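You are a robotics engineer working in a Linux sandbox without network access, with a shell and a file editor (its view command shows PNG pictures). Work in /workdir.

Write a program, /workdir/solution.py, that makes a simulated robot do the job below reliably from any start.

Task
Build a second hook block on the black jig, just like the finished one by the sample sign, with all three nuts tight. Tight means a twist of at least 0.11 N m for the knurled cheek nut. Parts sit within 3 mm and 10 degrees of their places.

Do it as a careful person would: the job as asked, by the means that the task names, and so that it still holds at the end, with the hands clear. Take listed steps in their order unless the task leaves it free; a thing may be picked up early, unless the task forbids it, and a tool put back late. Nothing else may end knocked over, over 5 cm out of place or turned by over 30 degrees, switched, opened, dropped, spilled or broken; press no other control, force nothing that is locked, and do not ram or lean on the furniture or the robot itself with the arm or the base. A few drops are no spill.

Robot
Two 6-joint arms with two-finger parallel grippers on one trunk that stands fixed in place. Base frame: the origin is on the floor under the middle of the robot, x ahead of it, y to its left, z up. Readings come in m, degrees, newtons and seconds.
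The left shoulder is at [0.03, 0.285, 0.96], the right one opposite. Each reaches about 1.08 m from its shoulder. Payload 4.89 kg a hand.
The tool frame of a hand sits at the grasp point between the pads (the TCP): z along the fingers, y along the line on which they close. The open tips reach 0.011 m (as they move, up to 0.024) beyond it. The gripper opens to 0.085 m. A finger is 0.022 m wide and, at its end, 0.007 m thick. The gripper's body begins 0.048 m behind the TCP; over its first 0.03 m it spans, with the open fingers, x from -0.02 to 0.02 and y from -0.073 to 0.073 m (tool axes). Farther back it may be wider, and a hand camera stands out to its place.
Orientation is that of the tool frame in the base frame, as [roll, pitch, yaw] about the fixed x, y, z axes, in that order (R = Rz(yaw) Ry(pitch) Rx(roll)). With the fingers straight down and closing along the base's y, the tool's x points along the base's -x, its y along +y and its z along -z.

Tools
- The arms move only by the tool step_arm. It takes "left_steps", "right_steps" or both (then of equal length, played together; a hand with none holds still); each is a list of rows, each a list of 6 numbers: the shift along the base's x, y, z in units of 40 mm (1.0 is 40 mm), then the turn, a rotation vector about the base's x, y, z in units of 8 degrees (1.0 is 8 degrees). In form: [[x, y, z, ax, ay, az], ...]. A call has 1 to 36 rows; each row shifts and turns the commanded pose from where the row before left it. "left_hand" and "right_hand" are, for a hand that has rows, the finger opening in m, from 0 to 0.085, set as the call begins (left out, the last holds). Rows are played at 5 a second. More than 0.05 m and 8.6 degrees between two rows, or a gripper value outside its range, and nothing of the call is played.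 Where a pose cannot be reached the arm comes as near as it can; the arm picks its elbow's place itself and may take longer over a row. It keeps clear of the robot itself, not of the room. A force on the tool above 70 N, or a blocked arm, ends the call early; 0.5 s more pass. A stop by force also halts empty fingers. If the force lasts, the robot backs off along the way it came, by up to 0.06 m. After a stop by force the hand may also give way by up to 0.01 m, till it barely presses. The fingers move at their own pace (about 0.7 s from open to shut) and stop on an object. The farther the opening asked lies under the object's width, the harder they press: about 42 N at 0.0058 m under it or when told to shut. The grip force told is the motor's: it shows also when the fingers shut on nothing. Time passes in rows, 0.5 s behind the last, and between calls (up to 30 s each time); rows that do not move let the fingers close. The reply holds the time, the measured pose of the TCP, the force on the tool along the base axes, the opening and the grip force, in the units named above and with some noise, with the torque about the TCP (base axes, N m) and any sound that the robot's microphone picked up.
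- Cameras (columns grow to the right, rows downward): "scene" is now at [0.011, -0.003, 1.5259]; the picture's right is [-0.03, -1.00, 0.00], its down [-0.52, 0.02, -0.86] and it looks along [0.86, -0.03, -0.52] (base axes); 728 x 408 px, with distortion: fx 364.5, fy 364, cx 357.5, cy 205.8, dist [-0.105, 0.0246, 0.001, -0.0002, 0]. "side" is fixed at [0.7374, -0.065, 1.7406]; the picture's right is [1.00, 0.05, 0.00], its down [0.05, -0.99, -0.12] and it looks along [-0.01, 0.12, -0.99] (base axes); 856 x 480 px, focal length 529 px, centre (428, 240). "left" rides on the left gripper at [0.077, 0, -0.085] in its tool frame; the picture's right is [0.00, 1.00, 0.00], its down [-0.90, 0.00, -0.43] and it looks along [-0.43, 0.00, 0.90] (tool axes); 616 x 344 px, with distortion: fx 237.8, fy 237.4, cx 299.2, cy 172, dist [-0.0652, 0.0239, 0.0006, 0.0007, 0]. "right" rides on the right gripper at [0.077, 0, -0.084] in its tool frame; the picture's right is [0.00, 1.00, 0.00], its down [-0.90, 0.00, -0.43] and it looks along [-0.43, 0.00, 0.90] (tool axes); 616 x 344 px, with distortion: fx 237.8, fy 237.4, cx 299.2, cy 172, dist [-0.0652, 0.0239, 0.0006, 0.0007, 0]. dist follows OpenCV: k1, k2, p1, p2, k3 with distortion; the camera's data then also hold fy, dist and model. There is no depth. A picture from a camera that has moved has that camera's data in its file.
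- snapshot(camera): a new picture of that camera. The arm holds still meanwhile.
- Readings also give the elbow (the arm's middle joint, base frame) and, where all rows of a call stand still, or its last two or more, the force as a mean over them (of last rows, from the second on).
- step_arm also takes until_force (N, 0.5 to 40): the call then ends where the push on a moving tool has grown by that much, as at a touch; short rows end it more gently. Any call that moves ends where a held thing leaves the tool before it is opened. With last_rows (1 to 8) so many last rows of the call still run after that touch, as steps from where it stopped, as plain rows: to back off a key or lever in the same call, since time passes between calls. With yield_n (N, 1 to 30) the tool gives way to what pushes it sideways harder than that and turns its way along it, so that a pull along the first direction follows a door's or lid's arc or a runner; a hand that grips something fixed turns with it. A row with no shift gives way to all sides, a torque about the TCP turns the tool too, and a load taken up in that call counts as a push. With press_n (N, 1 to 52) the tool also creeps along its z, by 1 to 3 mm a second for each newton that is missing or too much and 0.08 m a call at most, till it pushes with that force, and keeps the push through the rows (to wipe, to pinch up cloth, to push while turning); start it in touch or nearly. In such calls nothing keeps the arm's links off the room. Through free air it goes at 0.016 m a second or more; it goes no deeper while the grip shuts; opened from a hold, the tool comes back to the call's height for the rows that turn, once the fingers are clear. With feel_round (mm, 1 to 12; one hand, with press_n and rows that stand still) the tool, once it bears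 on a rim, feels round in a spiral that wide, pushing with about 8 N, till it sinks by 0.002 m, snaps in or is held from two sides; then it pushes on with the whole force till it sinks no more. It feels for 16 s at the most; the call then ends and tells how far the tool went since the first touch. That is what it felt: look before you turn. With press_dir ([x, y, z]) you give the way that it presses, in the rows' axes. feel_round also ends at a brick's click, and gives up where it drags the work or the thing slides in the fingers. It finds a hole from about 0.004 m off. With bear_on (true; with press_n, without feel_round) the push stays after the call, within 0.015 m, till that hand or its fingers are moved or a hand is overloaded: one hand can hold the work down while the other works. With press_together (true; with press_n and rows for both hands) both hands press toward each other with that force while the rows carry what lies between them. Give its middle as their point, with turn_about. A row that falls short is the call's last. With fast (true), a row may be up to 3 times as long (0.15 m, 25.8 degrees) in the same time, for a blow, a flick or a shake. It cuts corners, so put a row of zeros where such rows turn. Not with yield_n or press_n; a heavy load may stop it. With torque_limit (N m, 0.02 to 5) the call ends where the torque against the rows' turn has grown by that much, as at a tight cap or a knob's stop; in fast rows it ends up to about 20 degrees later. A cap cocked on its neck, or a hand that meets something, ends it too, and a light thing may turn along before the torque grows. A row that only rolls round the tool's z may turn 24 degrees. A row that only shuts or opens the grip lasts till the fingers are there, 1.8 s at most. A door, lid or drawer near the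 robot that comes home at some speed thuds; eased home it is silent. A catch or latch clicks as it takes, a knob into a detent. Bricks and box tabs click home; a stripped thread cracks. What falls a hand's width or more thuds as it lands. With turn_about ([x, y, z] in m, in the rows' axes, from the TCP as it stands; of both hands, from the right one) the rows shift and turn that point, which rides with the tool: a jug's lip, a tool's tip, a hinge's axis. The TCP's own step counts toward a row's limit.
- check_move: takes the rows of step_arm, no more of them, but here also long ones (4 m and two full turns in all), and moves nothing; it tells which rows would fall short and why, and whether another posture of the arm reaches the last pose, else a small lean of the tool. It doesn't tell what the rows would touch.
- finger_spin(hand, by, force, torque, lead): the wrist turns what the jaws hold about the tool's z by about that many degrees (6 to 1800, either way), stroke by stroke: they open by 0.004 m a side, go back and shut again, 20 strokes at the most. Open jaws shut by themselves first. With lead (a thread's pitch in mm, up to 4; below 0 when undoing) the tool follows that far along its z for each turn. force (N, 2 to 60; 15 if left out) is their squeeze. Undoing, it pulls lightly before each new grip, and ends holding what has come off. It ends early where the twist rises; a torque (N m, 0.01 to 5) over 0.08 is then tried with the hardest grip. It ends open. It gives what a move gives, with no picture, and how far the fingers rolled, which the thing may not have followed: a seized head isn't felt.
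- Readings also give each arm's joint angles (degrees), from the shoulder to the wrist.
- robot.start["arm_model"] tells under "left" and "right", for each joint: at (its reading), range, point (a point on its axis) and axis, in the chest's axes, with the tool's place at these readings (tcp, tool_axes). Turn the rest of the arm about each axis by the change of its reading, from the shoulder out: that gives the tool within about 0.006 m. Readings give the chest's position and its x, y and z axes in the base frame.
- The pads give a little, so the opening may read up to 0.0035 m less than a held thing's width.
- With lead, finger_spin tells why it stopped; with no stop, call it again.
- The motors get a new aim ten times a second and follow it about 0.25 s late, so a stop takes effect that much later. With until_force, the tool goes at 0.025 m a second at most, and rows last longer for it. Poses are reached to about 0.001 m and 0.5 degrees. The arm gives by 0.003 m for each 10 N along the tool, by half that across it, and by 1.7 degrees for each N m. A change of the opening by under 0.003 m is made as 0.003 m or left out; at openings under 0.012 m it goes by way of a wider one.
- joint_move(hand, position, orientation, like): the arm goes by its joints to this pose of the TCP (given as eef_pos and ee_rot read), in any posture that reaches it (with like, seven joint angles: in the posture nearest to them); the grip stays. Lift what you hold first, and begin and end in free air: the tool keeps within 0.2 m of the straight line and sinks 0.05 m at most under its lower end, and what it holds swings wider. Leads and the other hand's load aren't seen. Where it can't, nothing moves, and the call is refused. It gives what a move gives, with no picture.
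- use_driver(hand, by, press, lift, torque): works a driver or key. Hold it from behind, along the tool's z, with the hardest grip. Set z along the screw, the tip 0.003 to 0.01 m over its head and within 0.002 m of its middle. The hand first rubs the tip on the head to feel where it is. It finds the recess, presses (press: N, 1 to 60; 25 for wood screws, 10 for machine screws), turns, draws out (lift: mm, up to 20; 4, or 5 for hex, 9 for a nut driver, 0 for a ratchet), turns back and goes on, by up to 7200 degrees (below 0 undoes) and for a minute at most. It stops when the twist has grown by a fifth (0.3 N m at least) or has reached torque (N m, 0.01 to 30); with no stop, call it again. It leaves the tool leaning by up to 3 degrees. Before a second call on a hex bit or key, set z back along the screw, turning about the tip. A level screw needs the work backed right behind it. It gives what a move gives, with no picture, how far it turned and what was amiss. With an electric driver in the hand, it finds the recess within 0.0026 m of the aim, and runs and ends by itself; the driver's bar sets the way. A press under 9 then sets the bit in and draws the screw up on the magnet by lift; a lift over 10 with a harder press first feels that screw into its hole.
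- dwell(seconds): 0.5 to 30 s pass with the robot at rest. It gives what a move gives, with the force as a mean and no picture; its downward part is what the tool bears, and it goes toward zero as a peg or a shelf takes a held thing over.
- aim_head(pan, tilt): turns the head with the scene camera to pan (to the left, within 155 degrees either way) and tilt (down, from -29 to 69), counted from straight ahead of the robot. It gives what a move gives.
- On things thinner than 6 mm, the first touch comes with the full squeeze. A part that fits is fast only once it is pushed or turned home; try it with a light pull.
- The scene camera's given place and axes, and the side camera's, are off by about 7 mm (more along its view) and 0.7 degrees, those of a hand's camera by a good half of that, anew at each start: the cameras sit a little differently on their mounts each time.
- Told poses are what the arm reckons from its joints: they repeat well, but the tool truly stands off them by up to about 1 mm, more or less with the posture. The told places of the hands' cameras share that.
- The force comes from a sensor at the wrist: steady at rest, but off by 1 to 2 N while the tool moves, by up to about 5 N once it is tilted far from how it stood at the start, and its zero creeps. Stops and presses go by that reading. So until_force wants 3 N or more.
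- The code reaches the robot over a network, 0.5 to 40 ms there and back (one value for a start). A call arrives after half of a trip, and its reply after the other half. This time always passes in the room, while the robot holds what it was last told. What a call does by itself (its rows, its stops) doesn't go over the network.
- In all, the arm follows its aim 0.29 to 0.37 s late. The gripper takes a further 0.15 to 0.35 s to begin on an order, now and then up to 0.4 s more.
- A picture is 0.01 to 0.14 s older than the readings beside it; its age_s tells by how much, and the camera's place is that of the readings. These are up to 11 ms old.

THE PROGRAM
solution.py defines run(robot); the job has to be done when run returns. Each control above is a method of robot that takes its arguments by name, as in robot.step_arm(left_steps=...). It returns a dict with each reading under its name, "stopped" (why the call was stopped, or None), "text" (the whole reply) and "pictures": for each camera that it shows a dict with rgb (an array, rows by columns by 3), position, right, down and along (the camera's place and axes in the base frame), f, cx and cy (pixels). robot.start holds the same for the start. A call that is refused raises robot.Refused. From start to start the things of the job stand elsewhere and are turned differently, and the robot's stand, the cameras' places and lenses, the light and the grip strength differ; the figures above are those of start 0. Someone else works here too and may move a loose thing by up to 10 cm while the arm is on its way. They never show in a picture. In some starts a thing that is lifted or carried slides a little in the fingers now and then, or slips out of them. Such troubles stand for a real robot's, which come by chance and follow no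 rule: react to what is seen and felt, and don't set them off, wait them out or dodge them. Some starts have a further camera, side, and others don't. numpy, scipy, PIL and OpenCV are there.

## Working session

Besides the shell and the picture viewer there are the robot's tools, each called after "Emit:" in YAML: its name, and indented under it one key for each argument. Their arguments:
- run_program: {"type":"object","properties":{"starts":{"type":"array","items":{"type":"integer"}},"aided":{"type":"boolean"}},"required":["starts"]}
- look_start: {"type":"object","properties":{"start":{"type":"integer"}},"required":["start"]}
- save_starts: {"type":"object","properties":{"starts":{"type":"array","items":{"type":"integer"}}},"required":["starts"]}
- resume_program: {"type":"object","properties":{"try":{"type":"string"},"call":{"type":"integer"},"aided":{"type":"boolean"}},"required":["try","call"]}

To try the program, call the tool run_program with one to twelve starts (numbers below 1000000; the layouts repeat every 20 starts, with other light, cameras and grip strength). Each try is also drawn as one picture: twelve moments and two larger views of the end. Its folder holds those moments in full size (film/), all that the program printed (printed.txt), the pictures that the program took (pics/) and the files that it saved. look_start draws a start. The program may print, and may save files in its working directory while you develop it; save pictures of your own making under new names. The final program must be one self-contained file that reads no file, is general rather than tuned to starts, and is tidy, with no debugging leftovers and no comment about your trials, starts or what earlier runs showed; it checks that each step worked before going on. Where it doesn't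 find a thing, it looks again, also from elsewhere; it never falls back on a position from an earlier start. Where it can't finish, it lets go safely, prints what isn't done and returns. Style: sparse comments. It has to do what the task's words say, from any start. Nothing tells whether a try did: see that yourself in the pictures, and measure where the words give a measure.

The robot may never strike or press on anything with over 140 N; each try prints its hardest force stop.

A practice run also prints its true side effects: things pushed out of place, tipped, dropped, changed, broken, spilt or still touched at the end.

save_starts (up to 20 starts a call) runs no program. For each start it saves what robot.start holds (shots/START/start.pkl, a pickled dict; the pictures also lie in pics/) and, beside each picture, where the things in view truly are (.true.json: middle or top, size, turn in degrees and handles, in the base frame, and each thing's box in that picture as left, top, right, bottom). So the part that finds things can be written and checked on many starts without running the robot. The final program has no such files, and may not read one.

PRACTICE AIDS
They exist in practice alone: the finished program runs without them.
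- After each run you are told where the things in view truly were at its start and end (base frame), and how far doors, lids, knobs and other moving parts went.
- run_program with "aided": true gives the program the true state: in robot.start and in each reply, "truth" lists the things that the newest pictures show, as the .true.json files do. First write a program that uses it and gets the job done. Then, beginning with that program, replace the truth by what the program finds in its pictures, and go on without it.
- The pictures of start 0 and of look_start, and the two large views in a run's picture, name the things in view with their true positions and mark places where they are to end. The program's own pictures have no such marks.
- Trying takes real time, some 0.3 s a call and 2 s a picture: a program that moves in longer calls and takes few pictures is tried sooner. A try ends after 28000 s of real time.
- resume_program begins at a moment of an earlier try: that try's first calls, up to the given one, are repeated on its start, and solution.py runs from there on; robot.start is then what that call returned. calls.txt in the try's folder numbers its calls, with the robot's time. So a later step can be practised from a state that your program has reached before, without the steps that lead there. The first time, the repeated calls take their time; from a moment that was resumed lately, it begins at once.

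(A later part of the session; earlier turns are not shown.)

View /workdir/view/m.png

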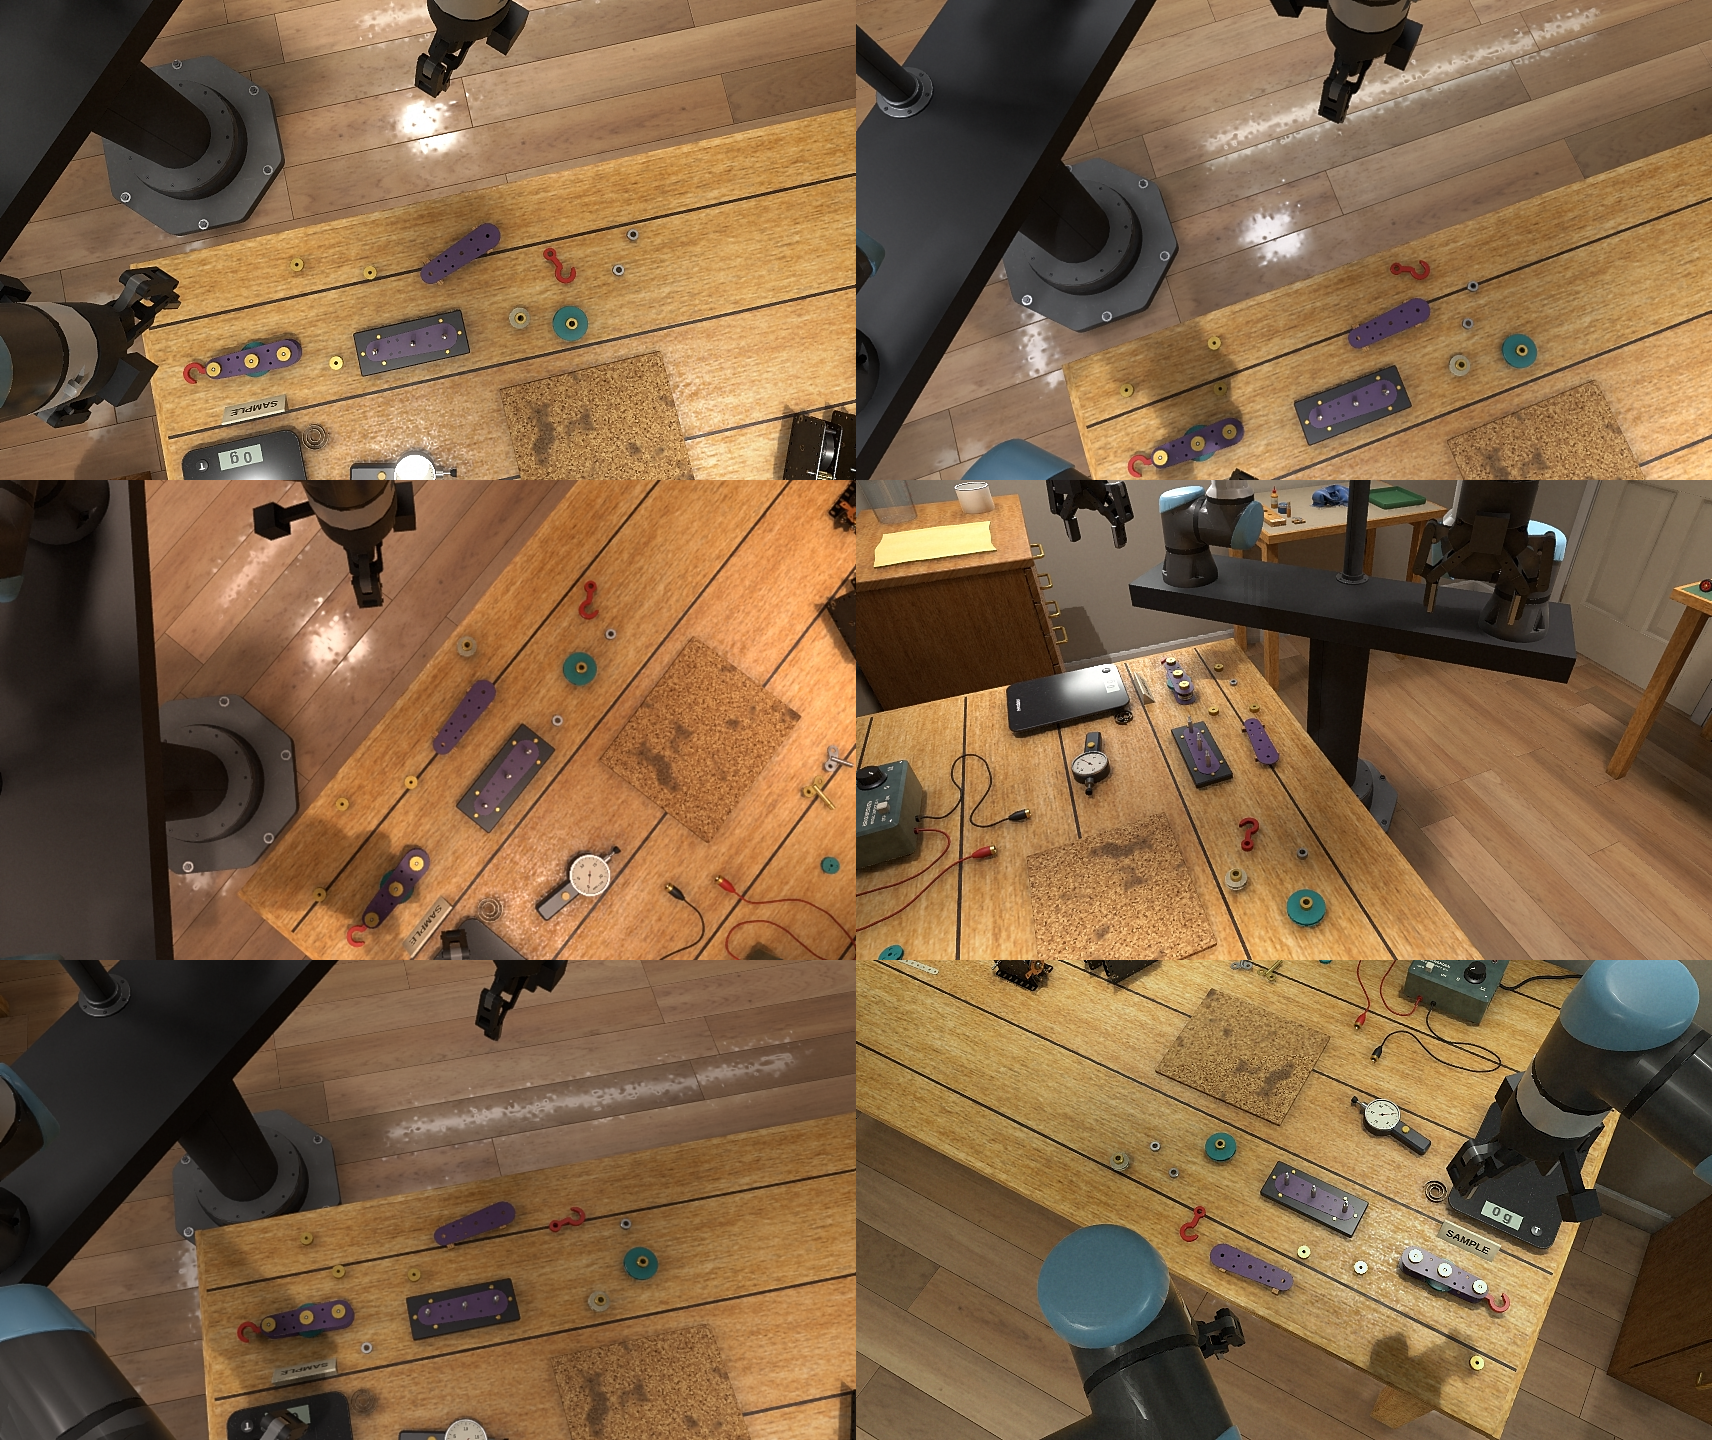

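View /workdir/view/m2.png

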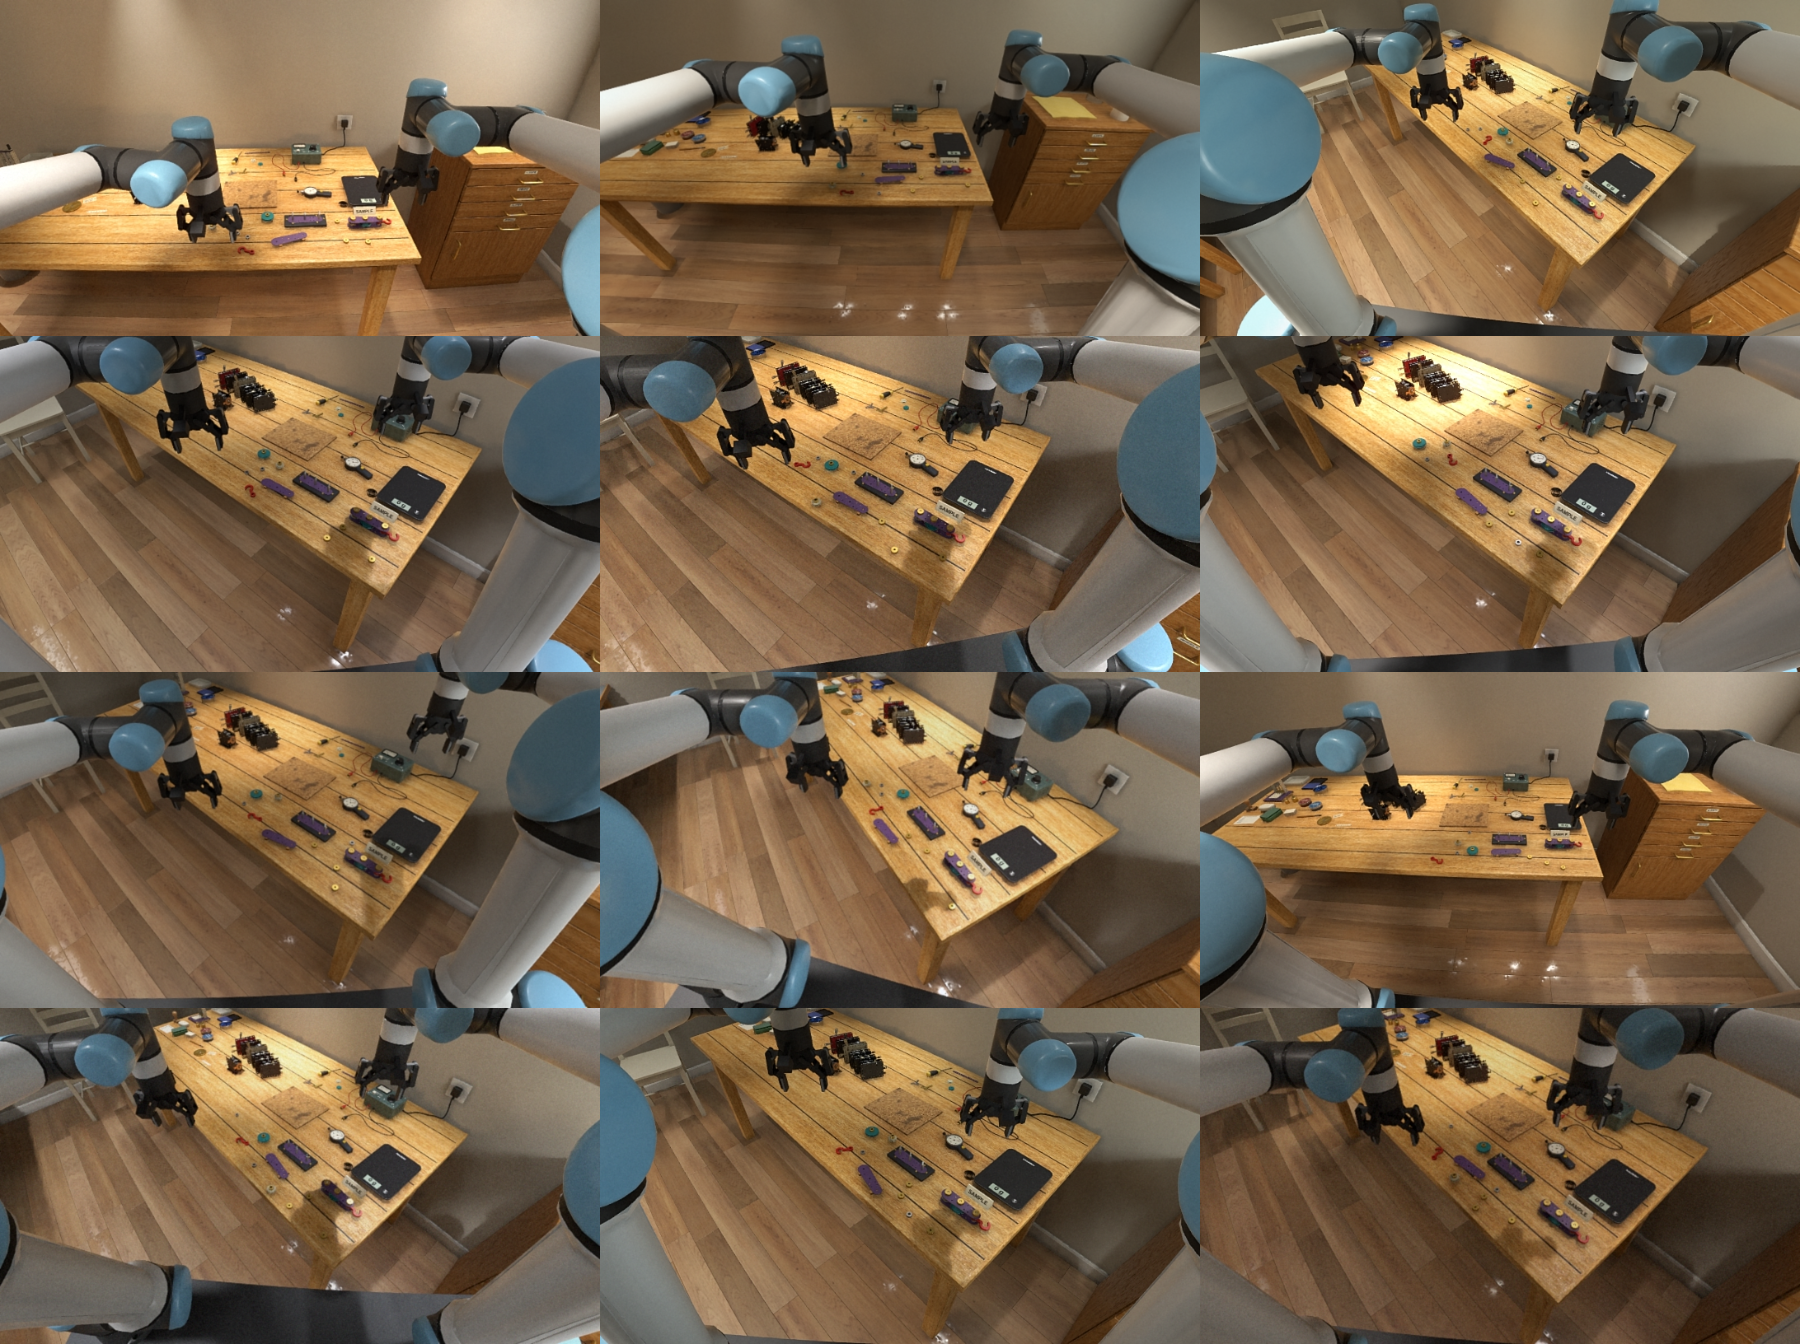

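Emit:
look_start:
  start: 2

```text
time: 0.0
left_eef_pos: [0.625, 0.2443, 1.0508]
left_ee_rot: [-180.0, 0.0, -180.0]
left_wrist_force: [0.0, 0.0, 0.0]
left_wrist_torque: [0.0, 0.0, 0.0]
left_width: 0.0852
left_grip_force: 0.1
left_joint angles: [4.2, 12.6, 0.0, 89.4, 102.1, 90.0, 4.2]
left_elbow: [0.152, 0.4063, 1.3751]
right_eef_pos: [0.5301, -0.1806, 1.1027]
right_ee_rot: [180.0, 0.0, 180.0]
right_wrist_force: [0.0, 0.0, 0.0]
right_wrist_torque: [0.0, 0.0, 0.0]
right_width: 0.0852
right_grip_force: 0.1
right_joint angles: [12.3, 2.7, 0.0, 93.1, 95.9, 90.0, 12.2]
right_elbow: [0.0781, -0.409, 1.385]
chest position: [-0.0001, -0.0002, 0.9601]
chest axes: [[1.0, 0.0, 0.0], [0.0, 1.0, 0.0], [0.0, 0.0, 1.0]]
head pan, tilt: [5.8, 45.9]
pictures: runs/002_start2/pics/000_scene.png, runs/002_start2/pics/000_right.png, runs/002_start2/pics/000_left.png, runs/002_start2/pics/000_side.png
```

View /workdir/runs/002_start2/pics/000_side.png

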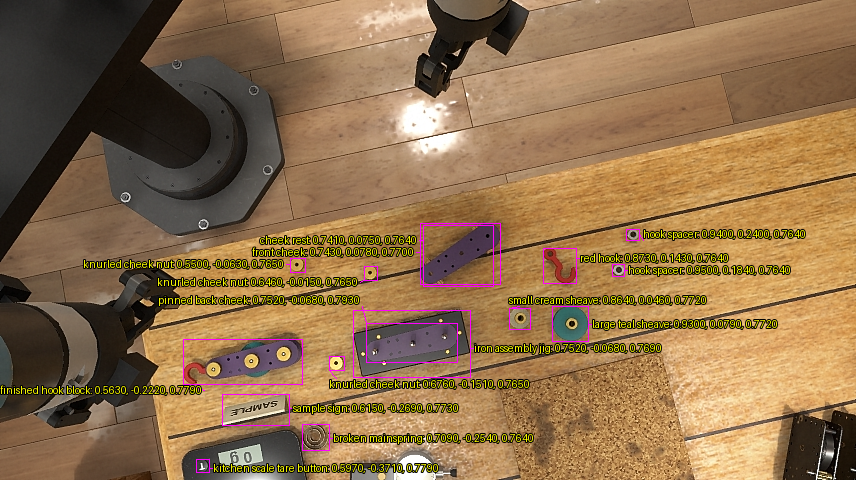

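```bash
cd /workdir; mkdir -p dev; cat > dev/base.py <<'E'
import numpy as np, cv2, pickle, time
from scipy.spatial.transform import Rotation as Rot

def down(yaw, lean=0.0):
    """Fingers down; camera side (tool x) points along yaw; lean tips the camera toward level."""
    c, s = np.cos(np.radians(yaw)), np.sin(np.radians(yaw))
    R = np.array([[c, s, 0], [s, -c, 0], [0, 0, -1.0]])
    return R @ Rot.from_euler('y', lean, degrees=True).as_matrix()

class Bot:
    def __init__(s, robot):
        s.r = robot; s.last = robot.start; s.n = 0
    def pose(s, h):
        return np.array(s.last[h+'_eef_pos']), Rot.from_euler('xyz', s.last[h+'_ee_rot'], degrees=True).as_matrix()
    def call(s, name, **k):
        out = getattr(s.r, name)(**k)
        if 'left_eef_pos' in out: s.last = out
        return out
    def move(s, h, p, R=None, step=0.04, turn=8.0, **k):
        p0, R0 = s.pose(h)
        R = R0 if R is None else R
        d = np.array(p) - p0
        w = Rot.from_matrix(R @ R0.T).as_rotvec(degrees=True)
        n = int(max(1, np.ceil(max(np.linalg.norm(d)/step, np.linalg.norm(w)/turn))))
        row = list(d/n/0.04) + list(w/n/8)
        while n > 0:
            m = min(n, 36); n -= m
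            out = s.call('step_arm', **{h+'_steps': [row]*m}, **k)
            if out['stopped']: print('stopped', out['stopped']); break
        return out
    def snap(s, h, tag):
        out = s.call('snapshot', camera=h)
        pic = dict(out['pictures'][h])
        if h in ('left','right'):
            pic['p'], pic['R'] = s.pose(h); pic['width'] = s.last[h+'_width']
        pic['truth'] = out.get('truth')
        pickle.dump(pic, open(f'{s.n:03d}_{tag}.pkl', 'wb')); s.n += 1
        return pic
E
cat > dev/ex1.py <<'E'
def run(robot):
    b = Bot(robot)
    T = {}
    for t in robot.start['truth']:
        T.setdefault(t['name'], []).append(t)
    print(robot.start['truth'][:2])
    smp = np.array(T['finished hook block'][0]['centre']); jig = np.array(T['pinned back cheek'][0]['centre'])
    h = 'right'
    o = b.move('left', [0.55, 0.5, 1.05])
    print(o['text']); print(o.keys(), list(o['pictures']))
    def view(h, tgt, yaw, lean, dist, tag):
        R = down(yaw, lean)
        cam = np.array([0.077, 0, -0.085]); al = np.array([-0.43, 0, 0.9025])
        p = tgt - R @ (cam + al*dist)
        o = b.move(h, p, R)
        o = b.snap(h, tag)
        print(tag, np.round(p,4), b.last[h+'_eef_pos'], b.last[h+'_ee_rot'], b.last[h+'_joint angles'], b.last['time'])
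    view(h, smp, 135, 0, 0.2, 'smp')
    view(h, smp, 135, 25, 0.15, 'smp_top')
    view(h, smp, 135, -20, 0.17, 'smp_side')
    view(h, smp, 135, -35, 0.17, 'smp_side2')
    view(h, smp, 135, 0, 0.25, 'smp')
    view(h, jig, 135, 0, 0.25, 'jig')
    view(h, jig, 135, 25, 0.15, 'jig_top')
    view(h, jig, 135, -30, 0.17, 'jig_side')
    view(h, jig, 135, 0, 0.25, 'jig')
    for n in ['knurled cheek nut', 'front cheek', 'small cream sheave', 'large teal sheave', 'red hook', 'hook spacer']:
        c = np.array(T[n][0]['centre'])
        view(h, c, 180, 0, 0.25, 'far')
        view(h, c, 180, 25, 0.14, n.split()[-1]+'_top')
        view(h, c, 180, -25, 0.17, n.split()[-1]+'_side')
        view(h, c, 180, 0, 0.25, 'far')
E
cat dev/base.py dev/ex1.py > solution.py
python3 - <<'E'
import sys; sys.path.insert(0,'/workdir/dev')
from base import *
cam = np.array([0.077, 0, -0.085]); al = np.array([-0.43, 0, 0.9025])
for lean,dist in [(0,.2),(25,.15),(25,.14),(-20,.17),(-35,.17),(-25,.17),(-30,.17)]:
    R=down(180,lean); p=-R@(cam+al*dist); print(lean,np.round(p,3),np.round(R@al,2), 'cam',np.round(p+R@cam,3))
E
```

```text
0 [-0.009  0.     0.095] [ 0.43 -0.   -0.9 ] cam [-0.086  0.     0.18 ]
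25 [ 0.033 -0.     0.04 ] [ 0.01 -0.   -1.  ] cam [-0.001  0.     0.15 ]
25 [ 0.033 -0.     0.03 ] [ 0.01 -0.   -1.  ] cam [-0.001  0.     0.14 ]
-20 [-0.02   0.     0.066] [ 0.71 -0.   -0.7 ] cam [-0.121  0.     0.119]
-35 [-0.036  0.     0.058] [ 0.87 -0.   -0.49] cam [-0.148  0.     0.084]
-25 [-0.025  0.     0.064] [ 0.77 -0.   -0.64] cam [-0.131  0.     0.108]
-30 [-0.031  0.     0.061] [ 0.82 -0.   -0.57] cam [-0.14   0.     0.096]
```

```bash
cd /workdir; sed -i 's/25, 0.14/25, 0.16/; s/25, 0.15/25, 0.16/' dev/ex1.py; cat dev/base.py dev/ex1.py > solution.py
```

```text
(no output)
```

Emit:
run_program:
  starts: [2]
  aided: true

```text
start 2: the program ran to its end; ended at 51 s after 67 calls; force stops 0; side effects: none; picture: runs/003_start2/film.png
truly, at the start (base frame, m): small cream sheave middle [0.864, 0.046, 0.772], turned -130.0 degrees; large teal sheave middle [0.93, 0.079, 0.772], turned -91.0 degrees; hook spacer middle [0.95, 0.184, 0.764], turned 36.0 degrees; red hook middle [0.873, 0.143, 0.764], turned -19.0 degrees; hook spacer middle [0.94, 0.24, 0.764], turned -100.0 degrees; front cheek middle [0.743, 0.078, 0.77], turned -114.0 degrees; knurled cheek nut middle [0.646, -0.015, 0.765], turned 73.0 degrees; knurled cheek nut middle [0.676, -0.151, 0.765], turned -152.0 degrees; knurled cheek nut middle [0.55, -0.063, 0.765], turned -163.0 degrees; finished hook block middle [0.563, -0.222, 0.779], turned -135.0 degrees; cheek rest middle [0.741, 0.075, 0.764], turned -114.0 degrees; sample sign middle [0.615, -0.269, 0.773], turned -135.0 degrees; kitchen scale tare button middle [0.597, -0.371, 0.779], slid to -0.0 (shut 0.0, open 0.002); broken mainspring middle [0.709, -0.254, 0.764], turned -135.0 degrees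; pinned back cheek middle [0.752, -0.068, 0.793], turned -135.0 degrees; iron assembly jig middle [0.752, -0.068, 0.769], turned -135.0 degrees
truly, at the end (base frame, m): small cream sheave middle [0.864, 0.046, 0.772], turned -130.0 degrees; large teal sheave middle [0.93, 0.079, 0.772], turned -91.0 degrees; hook spacer middle [0.95, 0.184, 0.764], turned 36.0 degrees; red hook middle [0.873, 0.143, 0.764], turned -19.0 degrees; hook spacer middle [0.94, 0.24, 0.764], turned -100.0 degrees; front cheek middle [0.743, 0.078, 0.77], turned -114.0 degrees; knurled cheek nut middle [0.646, -0.015, 0.765], turned 73.0 degrees; knurled cheek nut middle [0.676, -0.151, 0.765], turned -152.0 degrees; knurled cheek nut middle [0.55, -0.063, 0.765], turned -163.0 degrees; cheek rest middle [0.741, 0.075, 0.764], turned -114.0 degrees; pinned back cheek middle [0.752, -0.068, 0.793], turned -135.0 degrees; iron assembly jig middle [0.752, -0.068, 0.769], turned -135.0 degrees; cork work board middle [1.05, -0.039, 0.764], turned -134.0 degrees; tachometer spindle middle [0.9, -0.19, 0.77], turned to -0.0 degrees (shut 0.0, open 360.0); hand tachometer middle [0.834, -0.233, 0.772], turned 33.0 degrees; zero button middle [0.817, -0.244, 0.783], slid to -0.0 (shut 0.0, open 0.003)
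truly, parts that move: kitchen scale tare button slides from 0 (shut) to 2 (open) mm: -0 at the start, -0 to -0 on the way, -0 at the end; zero button slides from 0 (shut) to 3 (open) mm: -0 at the start, -0 to -0 on the way, -0 at the end; tachometer spindle turns from 0 (shut) to 360 (open) degrees: -0 at the start, -0 to -0 on the way, -0 at the end; tachometer pointer turns from 0 (shut) to 270 (open) degrees: 0 at the start, 0 to 0 on the way, 0 at the end
 90.1, 25.0] 24.2
far [0.7125 0.078  0.9106] [0.7124, 0.0782, 0.9112] [179.9, 0.0, 179.9] [27.9, 50.1, 0.0, 51.7, 101.8, 89.9, 28.1] 25.6
cheek_top [0.7755 0.078  0.8204] [0.7545, 0.0774, 0.8506] [179.6, -16.1, 180.0] [24.6, 76.6, 0.0, 6.2, 68.2, 83.0, 23.8] 27.1
cheek_side [0.7176 0.078  0.8337] [0.718, 0.0779, 0.8335] [-179.7, 24.9, -179.9] [31.6, 48.8, 0.0, 75.9, 146.2, 102.9, 29.1] 29.2
far [0.7125 0.078  0.9106] [0.712, 0.0776, 0.9105] [179.9, 0.0, -179.8] [27.9, 49.9, 0.0, 52.0, 102.0, 89.9, 27.8] 30.7
far [0.8335 0.046  0.9126] [0.8335, 0.0461, 0.9124] [179.9, 0.0, 179.7] [22.5, 74.4, 0.0, 3.8, 78.2, 89.9, 22.9] 32.4
sheave_top [0.8965 0.046  0.8224] [0.8336, 0.0452, 0.9113] [-180.0, -0.1, 179.7] [22.5, 74.0, 0.0, 4.8, 78.7, 89.9, 22.8] 33.2
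sheave_side [0.8386 0.046  0.8357] [0.8384, 0.0467, 0.8366] [179.8, 24.9, -179.9] [25.2, 58.5, 0.0, 56.3, 137.7, 100.1, 23.0] 34.8
far [0.8335 0.046  0.9126] [0.8337, 0.0454, 0.9123] [-179.9, 0.0, -179.9] [22.5, 75.2, 0.0, 2.2, 77.3, 90.1, 22.4] 36.5
far [0.8995 0.079  0.9126] [0.8344, 0.0454, 0.9114] [-179.9, 0.0, -179.9] [22.5, 75.7, 0.0, 1.2, 76.8, 90.1, 22.4] 37.4
sheave_top [0.9625 0.079  0.8224] [0.8344, 0.0453, 0.9104] [-179.8, -0.1, -179.9] [22.5, 75.8, 0.0, 1.2, 76.8, 90.1, 22.4] 38.3
sheave_side [0.9046 0.079  0.8357] [0.9047, 0.0796, 0.8359] [179.6, 24.9, 179.5] [25.3, 73.0, 0.0, 27.0, 122.8, 100.2, 23.6] 39.9
far [0.8995 0.079  0.9126] [0.9021, 0.0782, 0.8589] [179.9, 17.5, -180.0] [24.5, 81.2, 0.0, 3.3, 100.6, 97.1, 23.5] 41.2
far [0.8425 0.143  0.9046] [0.8988, 0.0801, 0.8613] [-180.0, 17.1, 180.0] [24.7, 81.6, 0.0, 2.0, 99.2, 97.0, 23.6] 42.0
hook_top [0.9055 0.143  0.8144] [0.898, 0.0806, 0.8605] [179.5, 16.5, 179.9] [24.5, 81.7, 0.0, 1.7, 98.8, 96.3, 23.7] 43.0
hook_side [0.8476 0.143  0.8277] [0.8484, 0.1421, 0.8278] [-180.0, 25.1, -179.9] [30.6, 70.9, 0.0, 32.2, 125.2, 102.4, 28.1] 45.2
far [0.8425 0.143  0.9046] [0.8439, 0.1426, 0.8612] [-180.0, 14.6, -179.9] [29.5, 80.2, 0.0, 3.7, 96.8, 97.1, 28.6] 47.1
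far [0.9195 0.184  0.9046] [0.8438, 0.1426, 0.8608] [-180.0, 14.6, -179.9] [29.5, 80.3, 0.0, 3.7, 96.8, 97.1, 28.6] 48.0
spacer_top [0.9825 0.184  0.8144] [0.8447, 0.1421, 0.8606] [-180.0, 14.7, -179.8] [29.4, 80.1, 0.0, 4.1, 97.0, 97.1, 28.5] 48.9
spacer_side [0.9246 0.184  0.8277] [0.847, 0.1433, 0.8584] [-180.0, 15.1, -179.9] [29.5, 81.6, 0.0, 1.4, 96.3, 97.3, 28.5] 49.8
far [0.9195 0.184  0.9046] [0.8468, 0.1431, 0.8595] [179.6, 15.0, -180.0] [29.4, 80.9, 0.0, 2.8, 97.0, 96.9, 28.5] 50.7
```

```bash
cd /workdir; ls runs/003_start2 runs/003_start2/* | head -80; head -c 3500 runs/003_start2/printed.txt; head -5 runs/003_start2/calls.txt
```

```text
runs/003_start2/000_smp.pkl
runs/003_start2/001_smp_top.pkl
runs/003_start2/002_smp_side.pkl
runs/003_start2/003_smp_side2.pkl
runs/003_start2/004_smp.pkl
runs/003_start2/005_jig.pkl
runs/003_start2/006_jig_top.pkl
runs/003_start2/007_jig_side.pkl
runs/003_start2/008_jig.pkl
runs/003_start2/009_far.pkl
runs/003_start2/010_nut_top.pkl
runs/003_start2/011_nut_side.pkl
runs/003_start2/012_far.pkl
runs/003_start2/013_far.pkl
runs/003_start2/014_cheek_top.pkl
runs/003_start2/015_cheek_side.pkl
runs/003_start2/016_far.pkl
runs/003_start2/017_far.pkl
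runs/003_start2/018_sheave_top.pkl
runs/003_start2/019_sheave_side.pkl
runs/003_start2/020_far.pkl
runs/003_start2/021_far.pkl
runs/003_start2/022_sheave_top.pkl
runs/003_start2/023_sheave_side.pkl
runs/003_start2/024_far.pkl
runs/003_start2/025_far.pkl
runs/003_start2/026_hook_top.pkl
runs/003_start2/027_hook_side.pkl
runs/003_start2/028_far.pkl
runs/003_start2/029_far.pkl
runs/003_start2/030_spacer_top.pkl
runs/003_start2/031_spacer_side.pkl
runs/003_start2/032_far.pkl
runs/003_start2/calls.txt
runs/003_start2/film.png
runs/003_start2/printed.txt
runs/003_start2/solution.py

runs/003_start2:
000_smp.pkl
001_smp_top.pkl
002_smp_side.pkl
003_smp_side2.pkl
004_smp.pkl
005_jig.pkl
006_jig_top.pkl
007_jig_side.pkl
008_jig.pkl
009_far.pkl
010_nut_top.pkl
011_nut_side.pkl
012_far.pkl
013_far.pkl
014_cheek_top.pkl
015_cheek_side.pkl
016_far.pkl
017_far.pkl
018_sheave_top.pkl
019_sheave_side.pkl
020_far.pkl
021_far.pkl
022_sheave_top.pkl
023_sheave_side.pkl
024_far.pkl
025_far.pkl
026_hook_top.pkl
027_hook_side.pkl
028_far.pkl
029_far.pkl
030_spacer_top.pkl
031_spacer_side.pkl
032_far.pkl
calls.txt
film
film.png
pics
printed.txt
solution.py

runs/003_start2/film:
[{'name': 'small cream sheave', 'centre': [0.864, 0.046, 0.772], 'size': [0.03, 0.03, 0.024], 'yaw': -130.0, 'tilt': 0, 'foot_top_z': [0.76, 0.784]}, {'name': 'large teal sheave', 'centre': [0.93, 0.079, 0.772], 'size': [0.05, 0.05, 0.024], 'yaw': -91.0, 'tilt': 0, 'foot_top_z': [0.76, 0.784]}]
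time: 2.1
left_eef_pos: [0.5497, 0.5001, 1.0504]
left_ee_rot: [-179.8, 0.1, 180.0]
left_wrist_force: [0.8, -0.1, 0.4]
left_wrist_torque: [0.04, 0.11, -0.01]
left_width: 0.0852
left_grip_force: 0.0
left_joint angles: [-25.1, -0.4, 0.0, 104.1, 103.7, 89.8, -25.1]
left_elbow: [0.0601, 0.4119, 1.3849]
right_eef_pos: [0.5301, -0.1806, 1.1027]
right_ee_rot: [180.0, 0.0, 180.0]
right_wrist_force: [-0.6, -0.3, -0.1]
right_wrist_torque: [0.03, -0.09, 0.0]
right_width: 0.0852
right_grip_force: 0.1
right_joint angles: [12.3, 2.7, 0.0, 93.1, 95.9, 90.0, 12.2]
right_elbow: [0.0781, -0.409, 1.385]
left joints allow a turn about the tool's z of: [150.0, -200.0]
chest position: [-0.0001, -0.0002, 0.9601]
chest axes: [[1.0, 0.0001, 0.0], [-0.0001, 1.0, 0.0001], [0.0, -0.0001, 1.0]]
head pan, tilt: [5.8, 45.9]
dict_keys(['stopped', 'text', 'time', 'left_eef_pos', 'left_ee_rot', 'left_wrist_force', 'left_wrist_torque', 'left_width', 'left_grip_force', 'left_joint angles', 'left_elbow', 'right_eef_pos', 'right_ee_rot', 'right_wrist_force', 'right_wrist_torque', 'right_width', 'right_grip_force', 'right_joint angles', 'right_elbow', "left joints allow a turn about the tool's z of", 'chest position', 'chest axes', 'head pan, tilt', 'truth', 'pictures']) []
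smp [ 0.5566 -0.2156  0.8745] [0.5563, -0.2154, 0.8745] [-179.9, -0.3, 135.1] [7.9, 16.4, 0.0, 113.4, 129.6, 89.8, 52.8] 3.9
smp_top [ 0.586  -0.245   0.8294] [0.5867, -0.2444, 0.8299] [179.6, -24.6, 135.1] [-3.0, 27.7, 0.0, 102.7, 111.9, 73.6, 39.3] 5.4
smp_side [ 0.549  -0.208   0.8446] [0.5486, -0.2087, 0.8443] [-179.9, 19.9, 134.9] [16.8, 19.9, 0.0, 121.0, 150.5, 107.6, 60.5] 7.3
smp_side2 [ 0.5375 -0.1965  0.8373] [0.5371, -0.1969, 0.8375] [-179.8, 35.0, 134.9] [24.7, 24.6, 0.0, 123.8, 161.7, 122.6, 66.0] 8.4
smp [ 0.5414 -0.2004  0.9196] [0.5421, -0.2001, 0.92] [179.8, 0.2, 135.0] [9.9, 11.4, 0.0, 111.9, 123.5, 90.0, 54.9] 10.1
jig [ 0.7304 -0.0464  0.9336] [0.7305, -0.0452, 0.9326] [-179.9, -0.2, 134.9] [19.1, 41.1, 0.0, 64.5, 105.4, 89.8, 64.2] 12.1
jig_top [ 0.775  -0.091   0.8434] [0.7744, -0.0919, 0.8436] [179.8, -25.1, 135.3] [8.6, 54.5, 0.0, 53.0, 92.1, 70.0, 50.7] 13.6
jig_side [ 0.7302 -0.0462  0.8542] [0.7303, -0.0465, 0.8543] [179.9, 30.2, 134.9] [27.8, 45.4, 0.0, 77.3, 132.6, 118.7, 70.4] 15.7
jig [ 0.7304 -0.0464  0.9336] [0.7304, -0.0465, 0.9331] [-180.0, 0.2, 135.1] [19.1, 40.9, 0.0, 64.9, 105.8, 90.2, 64.0] 17.1
far [ 0.6155 -0.015   0.9056] [0.6157, -0.0148, 0.9055] [-179.7, -0.3, 179.9] [24.9, 31.9, 0.0, 84.3, 115.7, 90.1, 25.0] 19.1
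nut_top [ 0.6785 -0.015   0.8154] [0.6781, -0.0156, 0.8157] [179.5, -25.0, -179.8] [19.8, 55.7, 0.0, 52.8, 84.9, 81.4, 18.0] 20.6
nut_side [ 0.6206 -0.015   0.8287] [0.6209, -0.0148, 0.8286] [-180.0, 25.0, 179.8] [28.8, 35.6, 0.0, 103.4, 161.1, 101.8, 26.7] 22.7
far [ 0.6155 -0.015   0.9056] [0.6156, -0.0149, 0.9058] [-179.8, -0.2, 179.9] [24.9, 31.8, 0.0, 84.4, 116.0, 90.1, 25.0] 24.2
far [0.7125 0.078  0.9106] [0.7124, 0.0782, 0.9112] [179.9, 0.0, 179.9] [27.9, 50.1, 0.0, 51.7, 101.8, 89.9, 28.1] 25.6
cheek_top [0.7755 0.078  0.8204] [0.7545, 0.0774, 0.8506] [179.6, -16.1, 180.0] [24.6, 76.6, 0.0, 6.2, 68.2, 83.0, 23.8] 27.1
cheek_side [0.7176 0.078  0.8337] [01 2.1 s step_arm
2 3.9 s step_arm
3 4.0 s snapshot
4 5.4 s step_arm
5 5.4 s snapshot
```

```bash
cd /workdir; cat > dev/mont.py <<'E'
import sys, pickle, glob, cv2, numpy as np
def mont(files, out, scale=1.0, cols=2, crop=None):
    ims=[]
    for f in files:
        im = pickle.load(open(f,'rb'))['rgb'][:,:,::-1] if f.endswith('pkl') else cv2.imread(f)
        if crop: im=im[crop[1]:crop[3],crop[0]:crop[2]]
        im=cv2.resize(np.ascontiguousarray(im),None,fx=scale,fy=scale,interpolation=cv2.INTER_CUBIC)
        cv2.putText(im,f.split('/')[-1][:-4],(4,14),0,0.5,(0,255,0),1)
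        ims.append(im)
    while len(ims)%cols: ims.append(ims[0]*0)
    cv2.imwrite(out,np.vstack([np.hstack(ims[i:i+cols]) for i in range(0,len(ims),cols)]))
if __name__=='__main__':
    a=sys.argv
    crop=None if a[3]=='-' else [int(x) for x in a[3].split(',')]
    mont(a[4:], '/workdir/view/m.png', float(a[1]), int(a[2]), crop)
E
cd runs/003_start2; python3 ../../dev/mont.py 2.6 2 130,80,470,260 001* 002* 003* 006* 007* 014*
```

```text
(no output)
```

View /workdir/view/m.png

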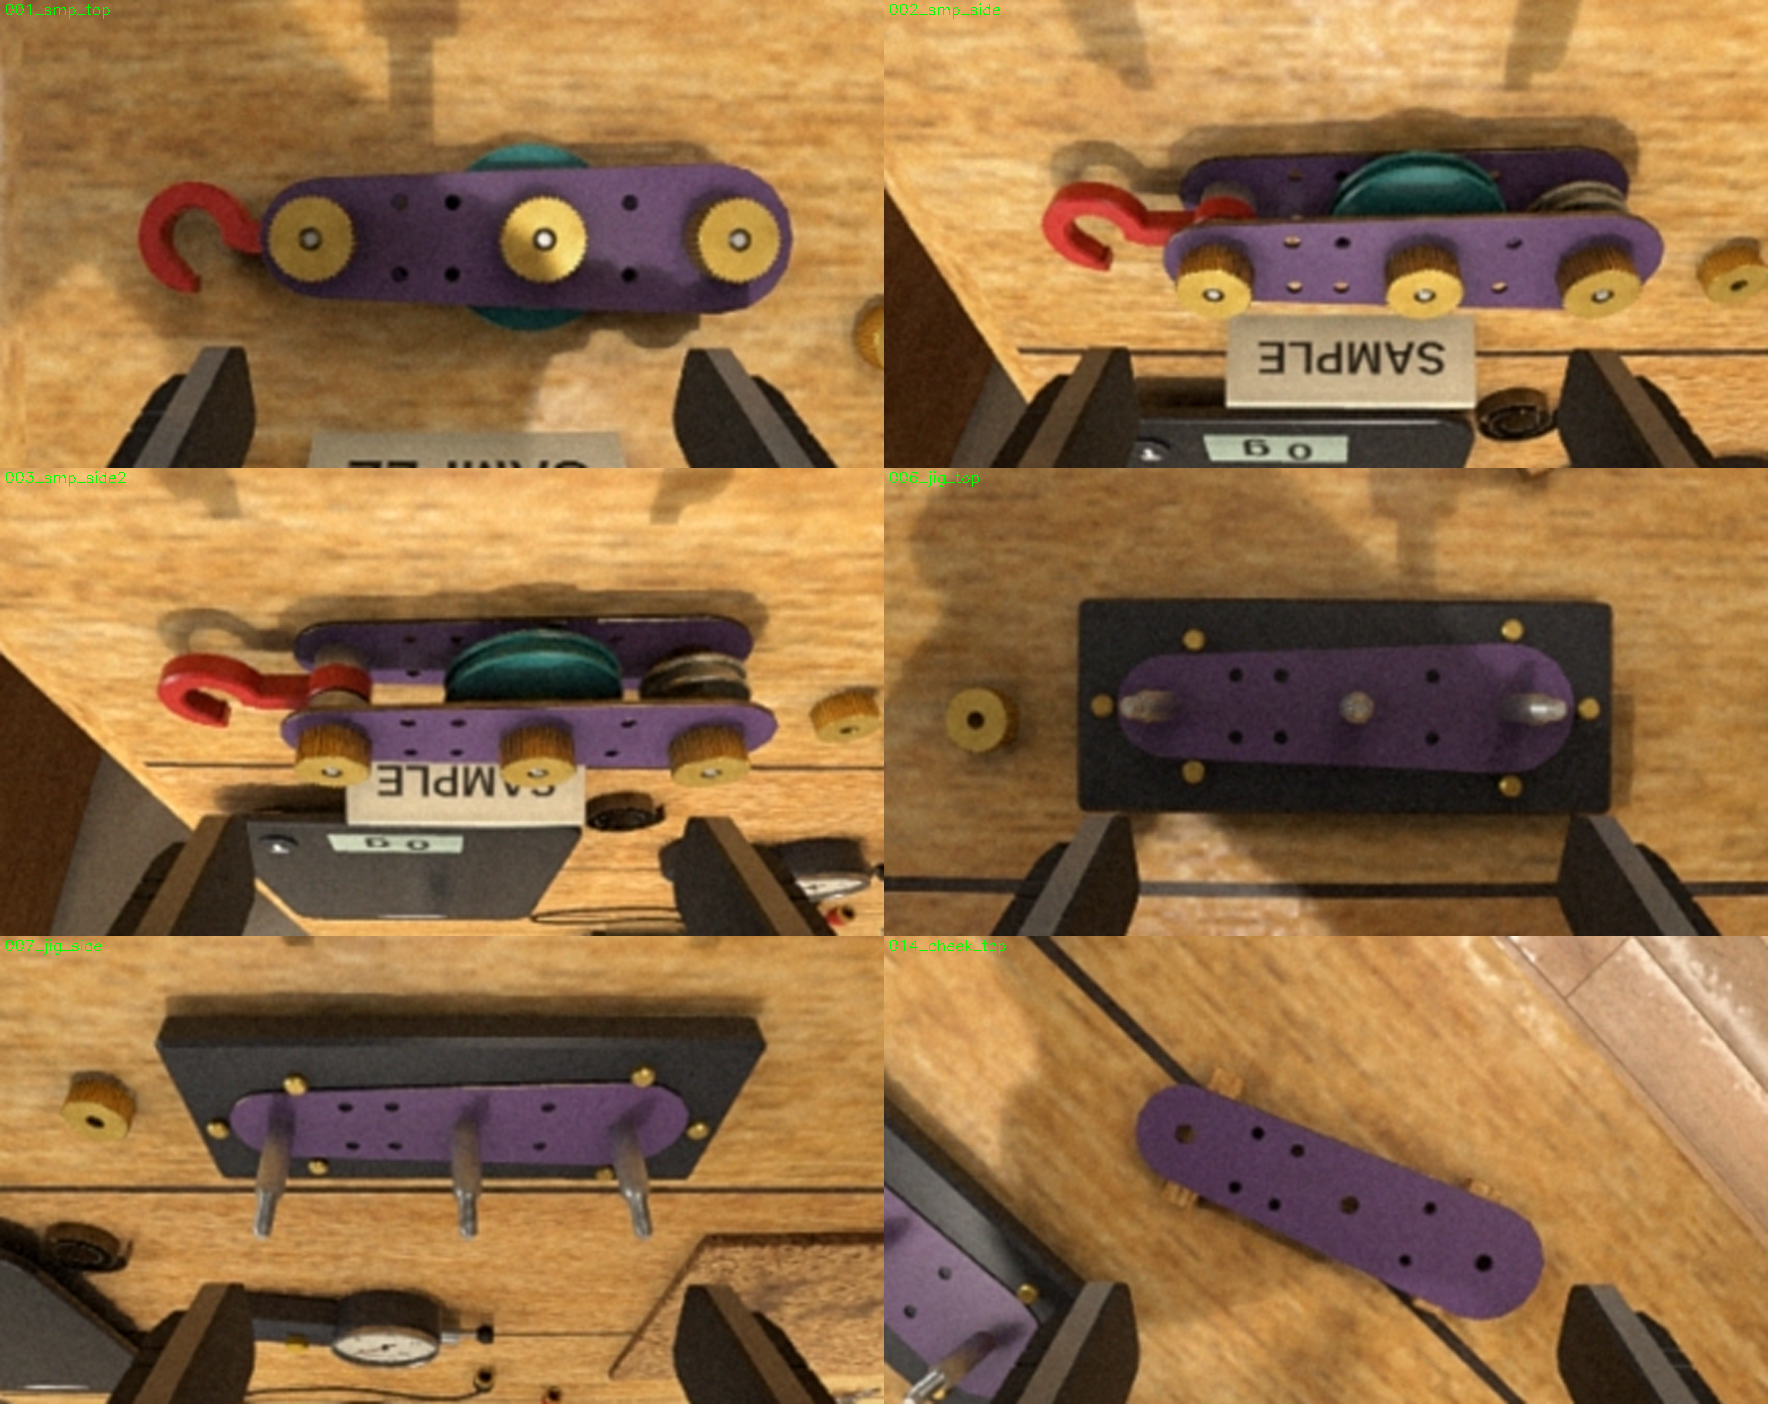

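```bash
cd /workdir/runs/003_start2; python3 ../../dev/mont.py 3.2 3 210,100,390,260 010* 011* 015* 019* 023* 027* 026* 031* 017*
```

```text
(no output)
```

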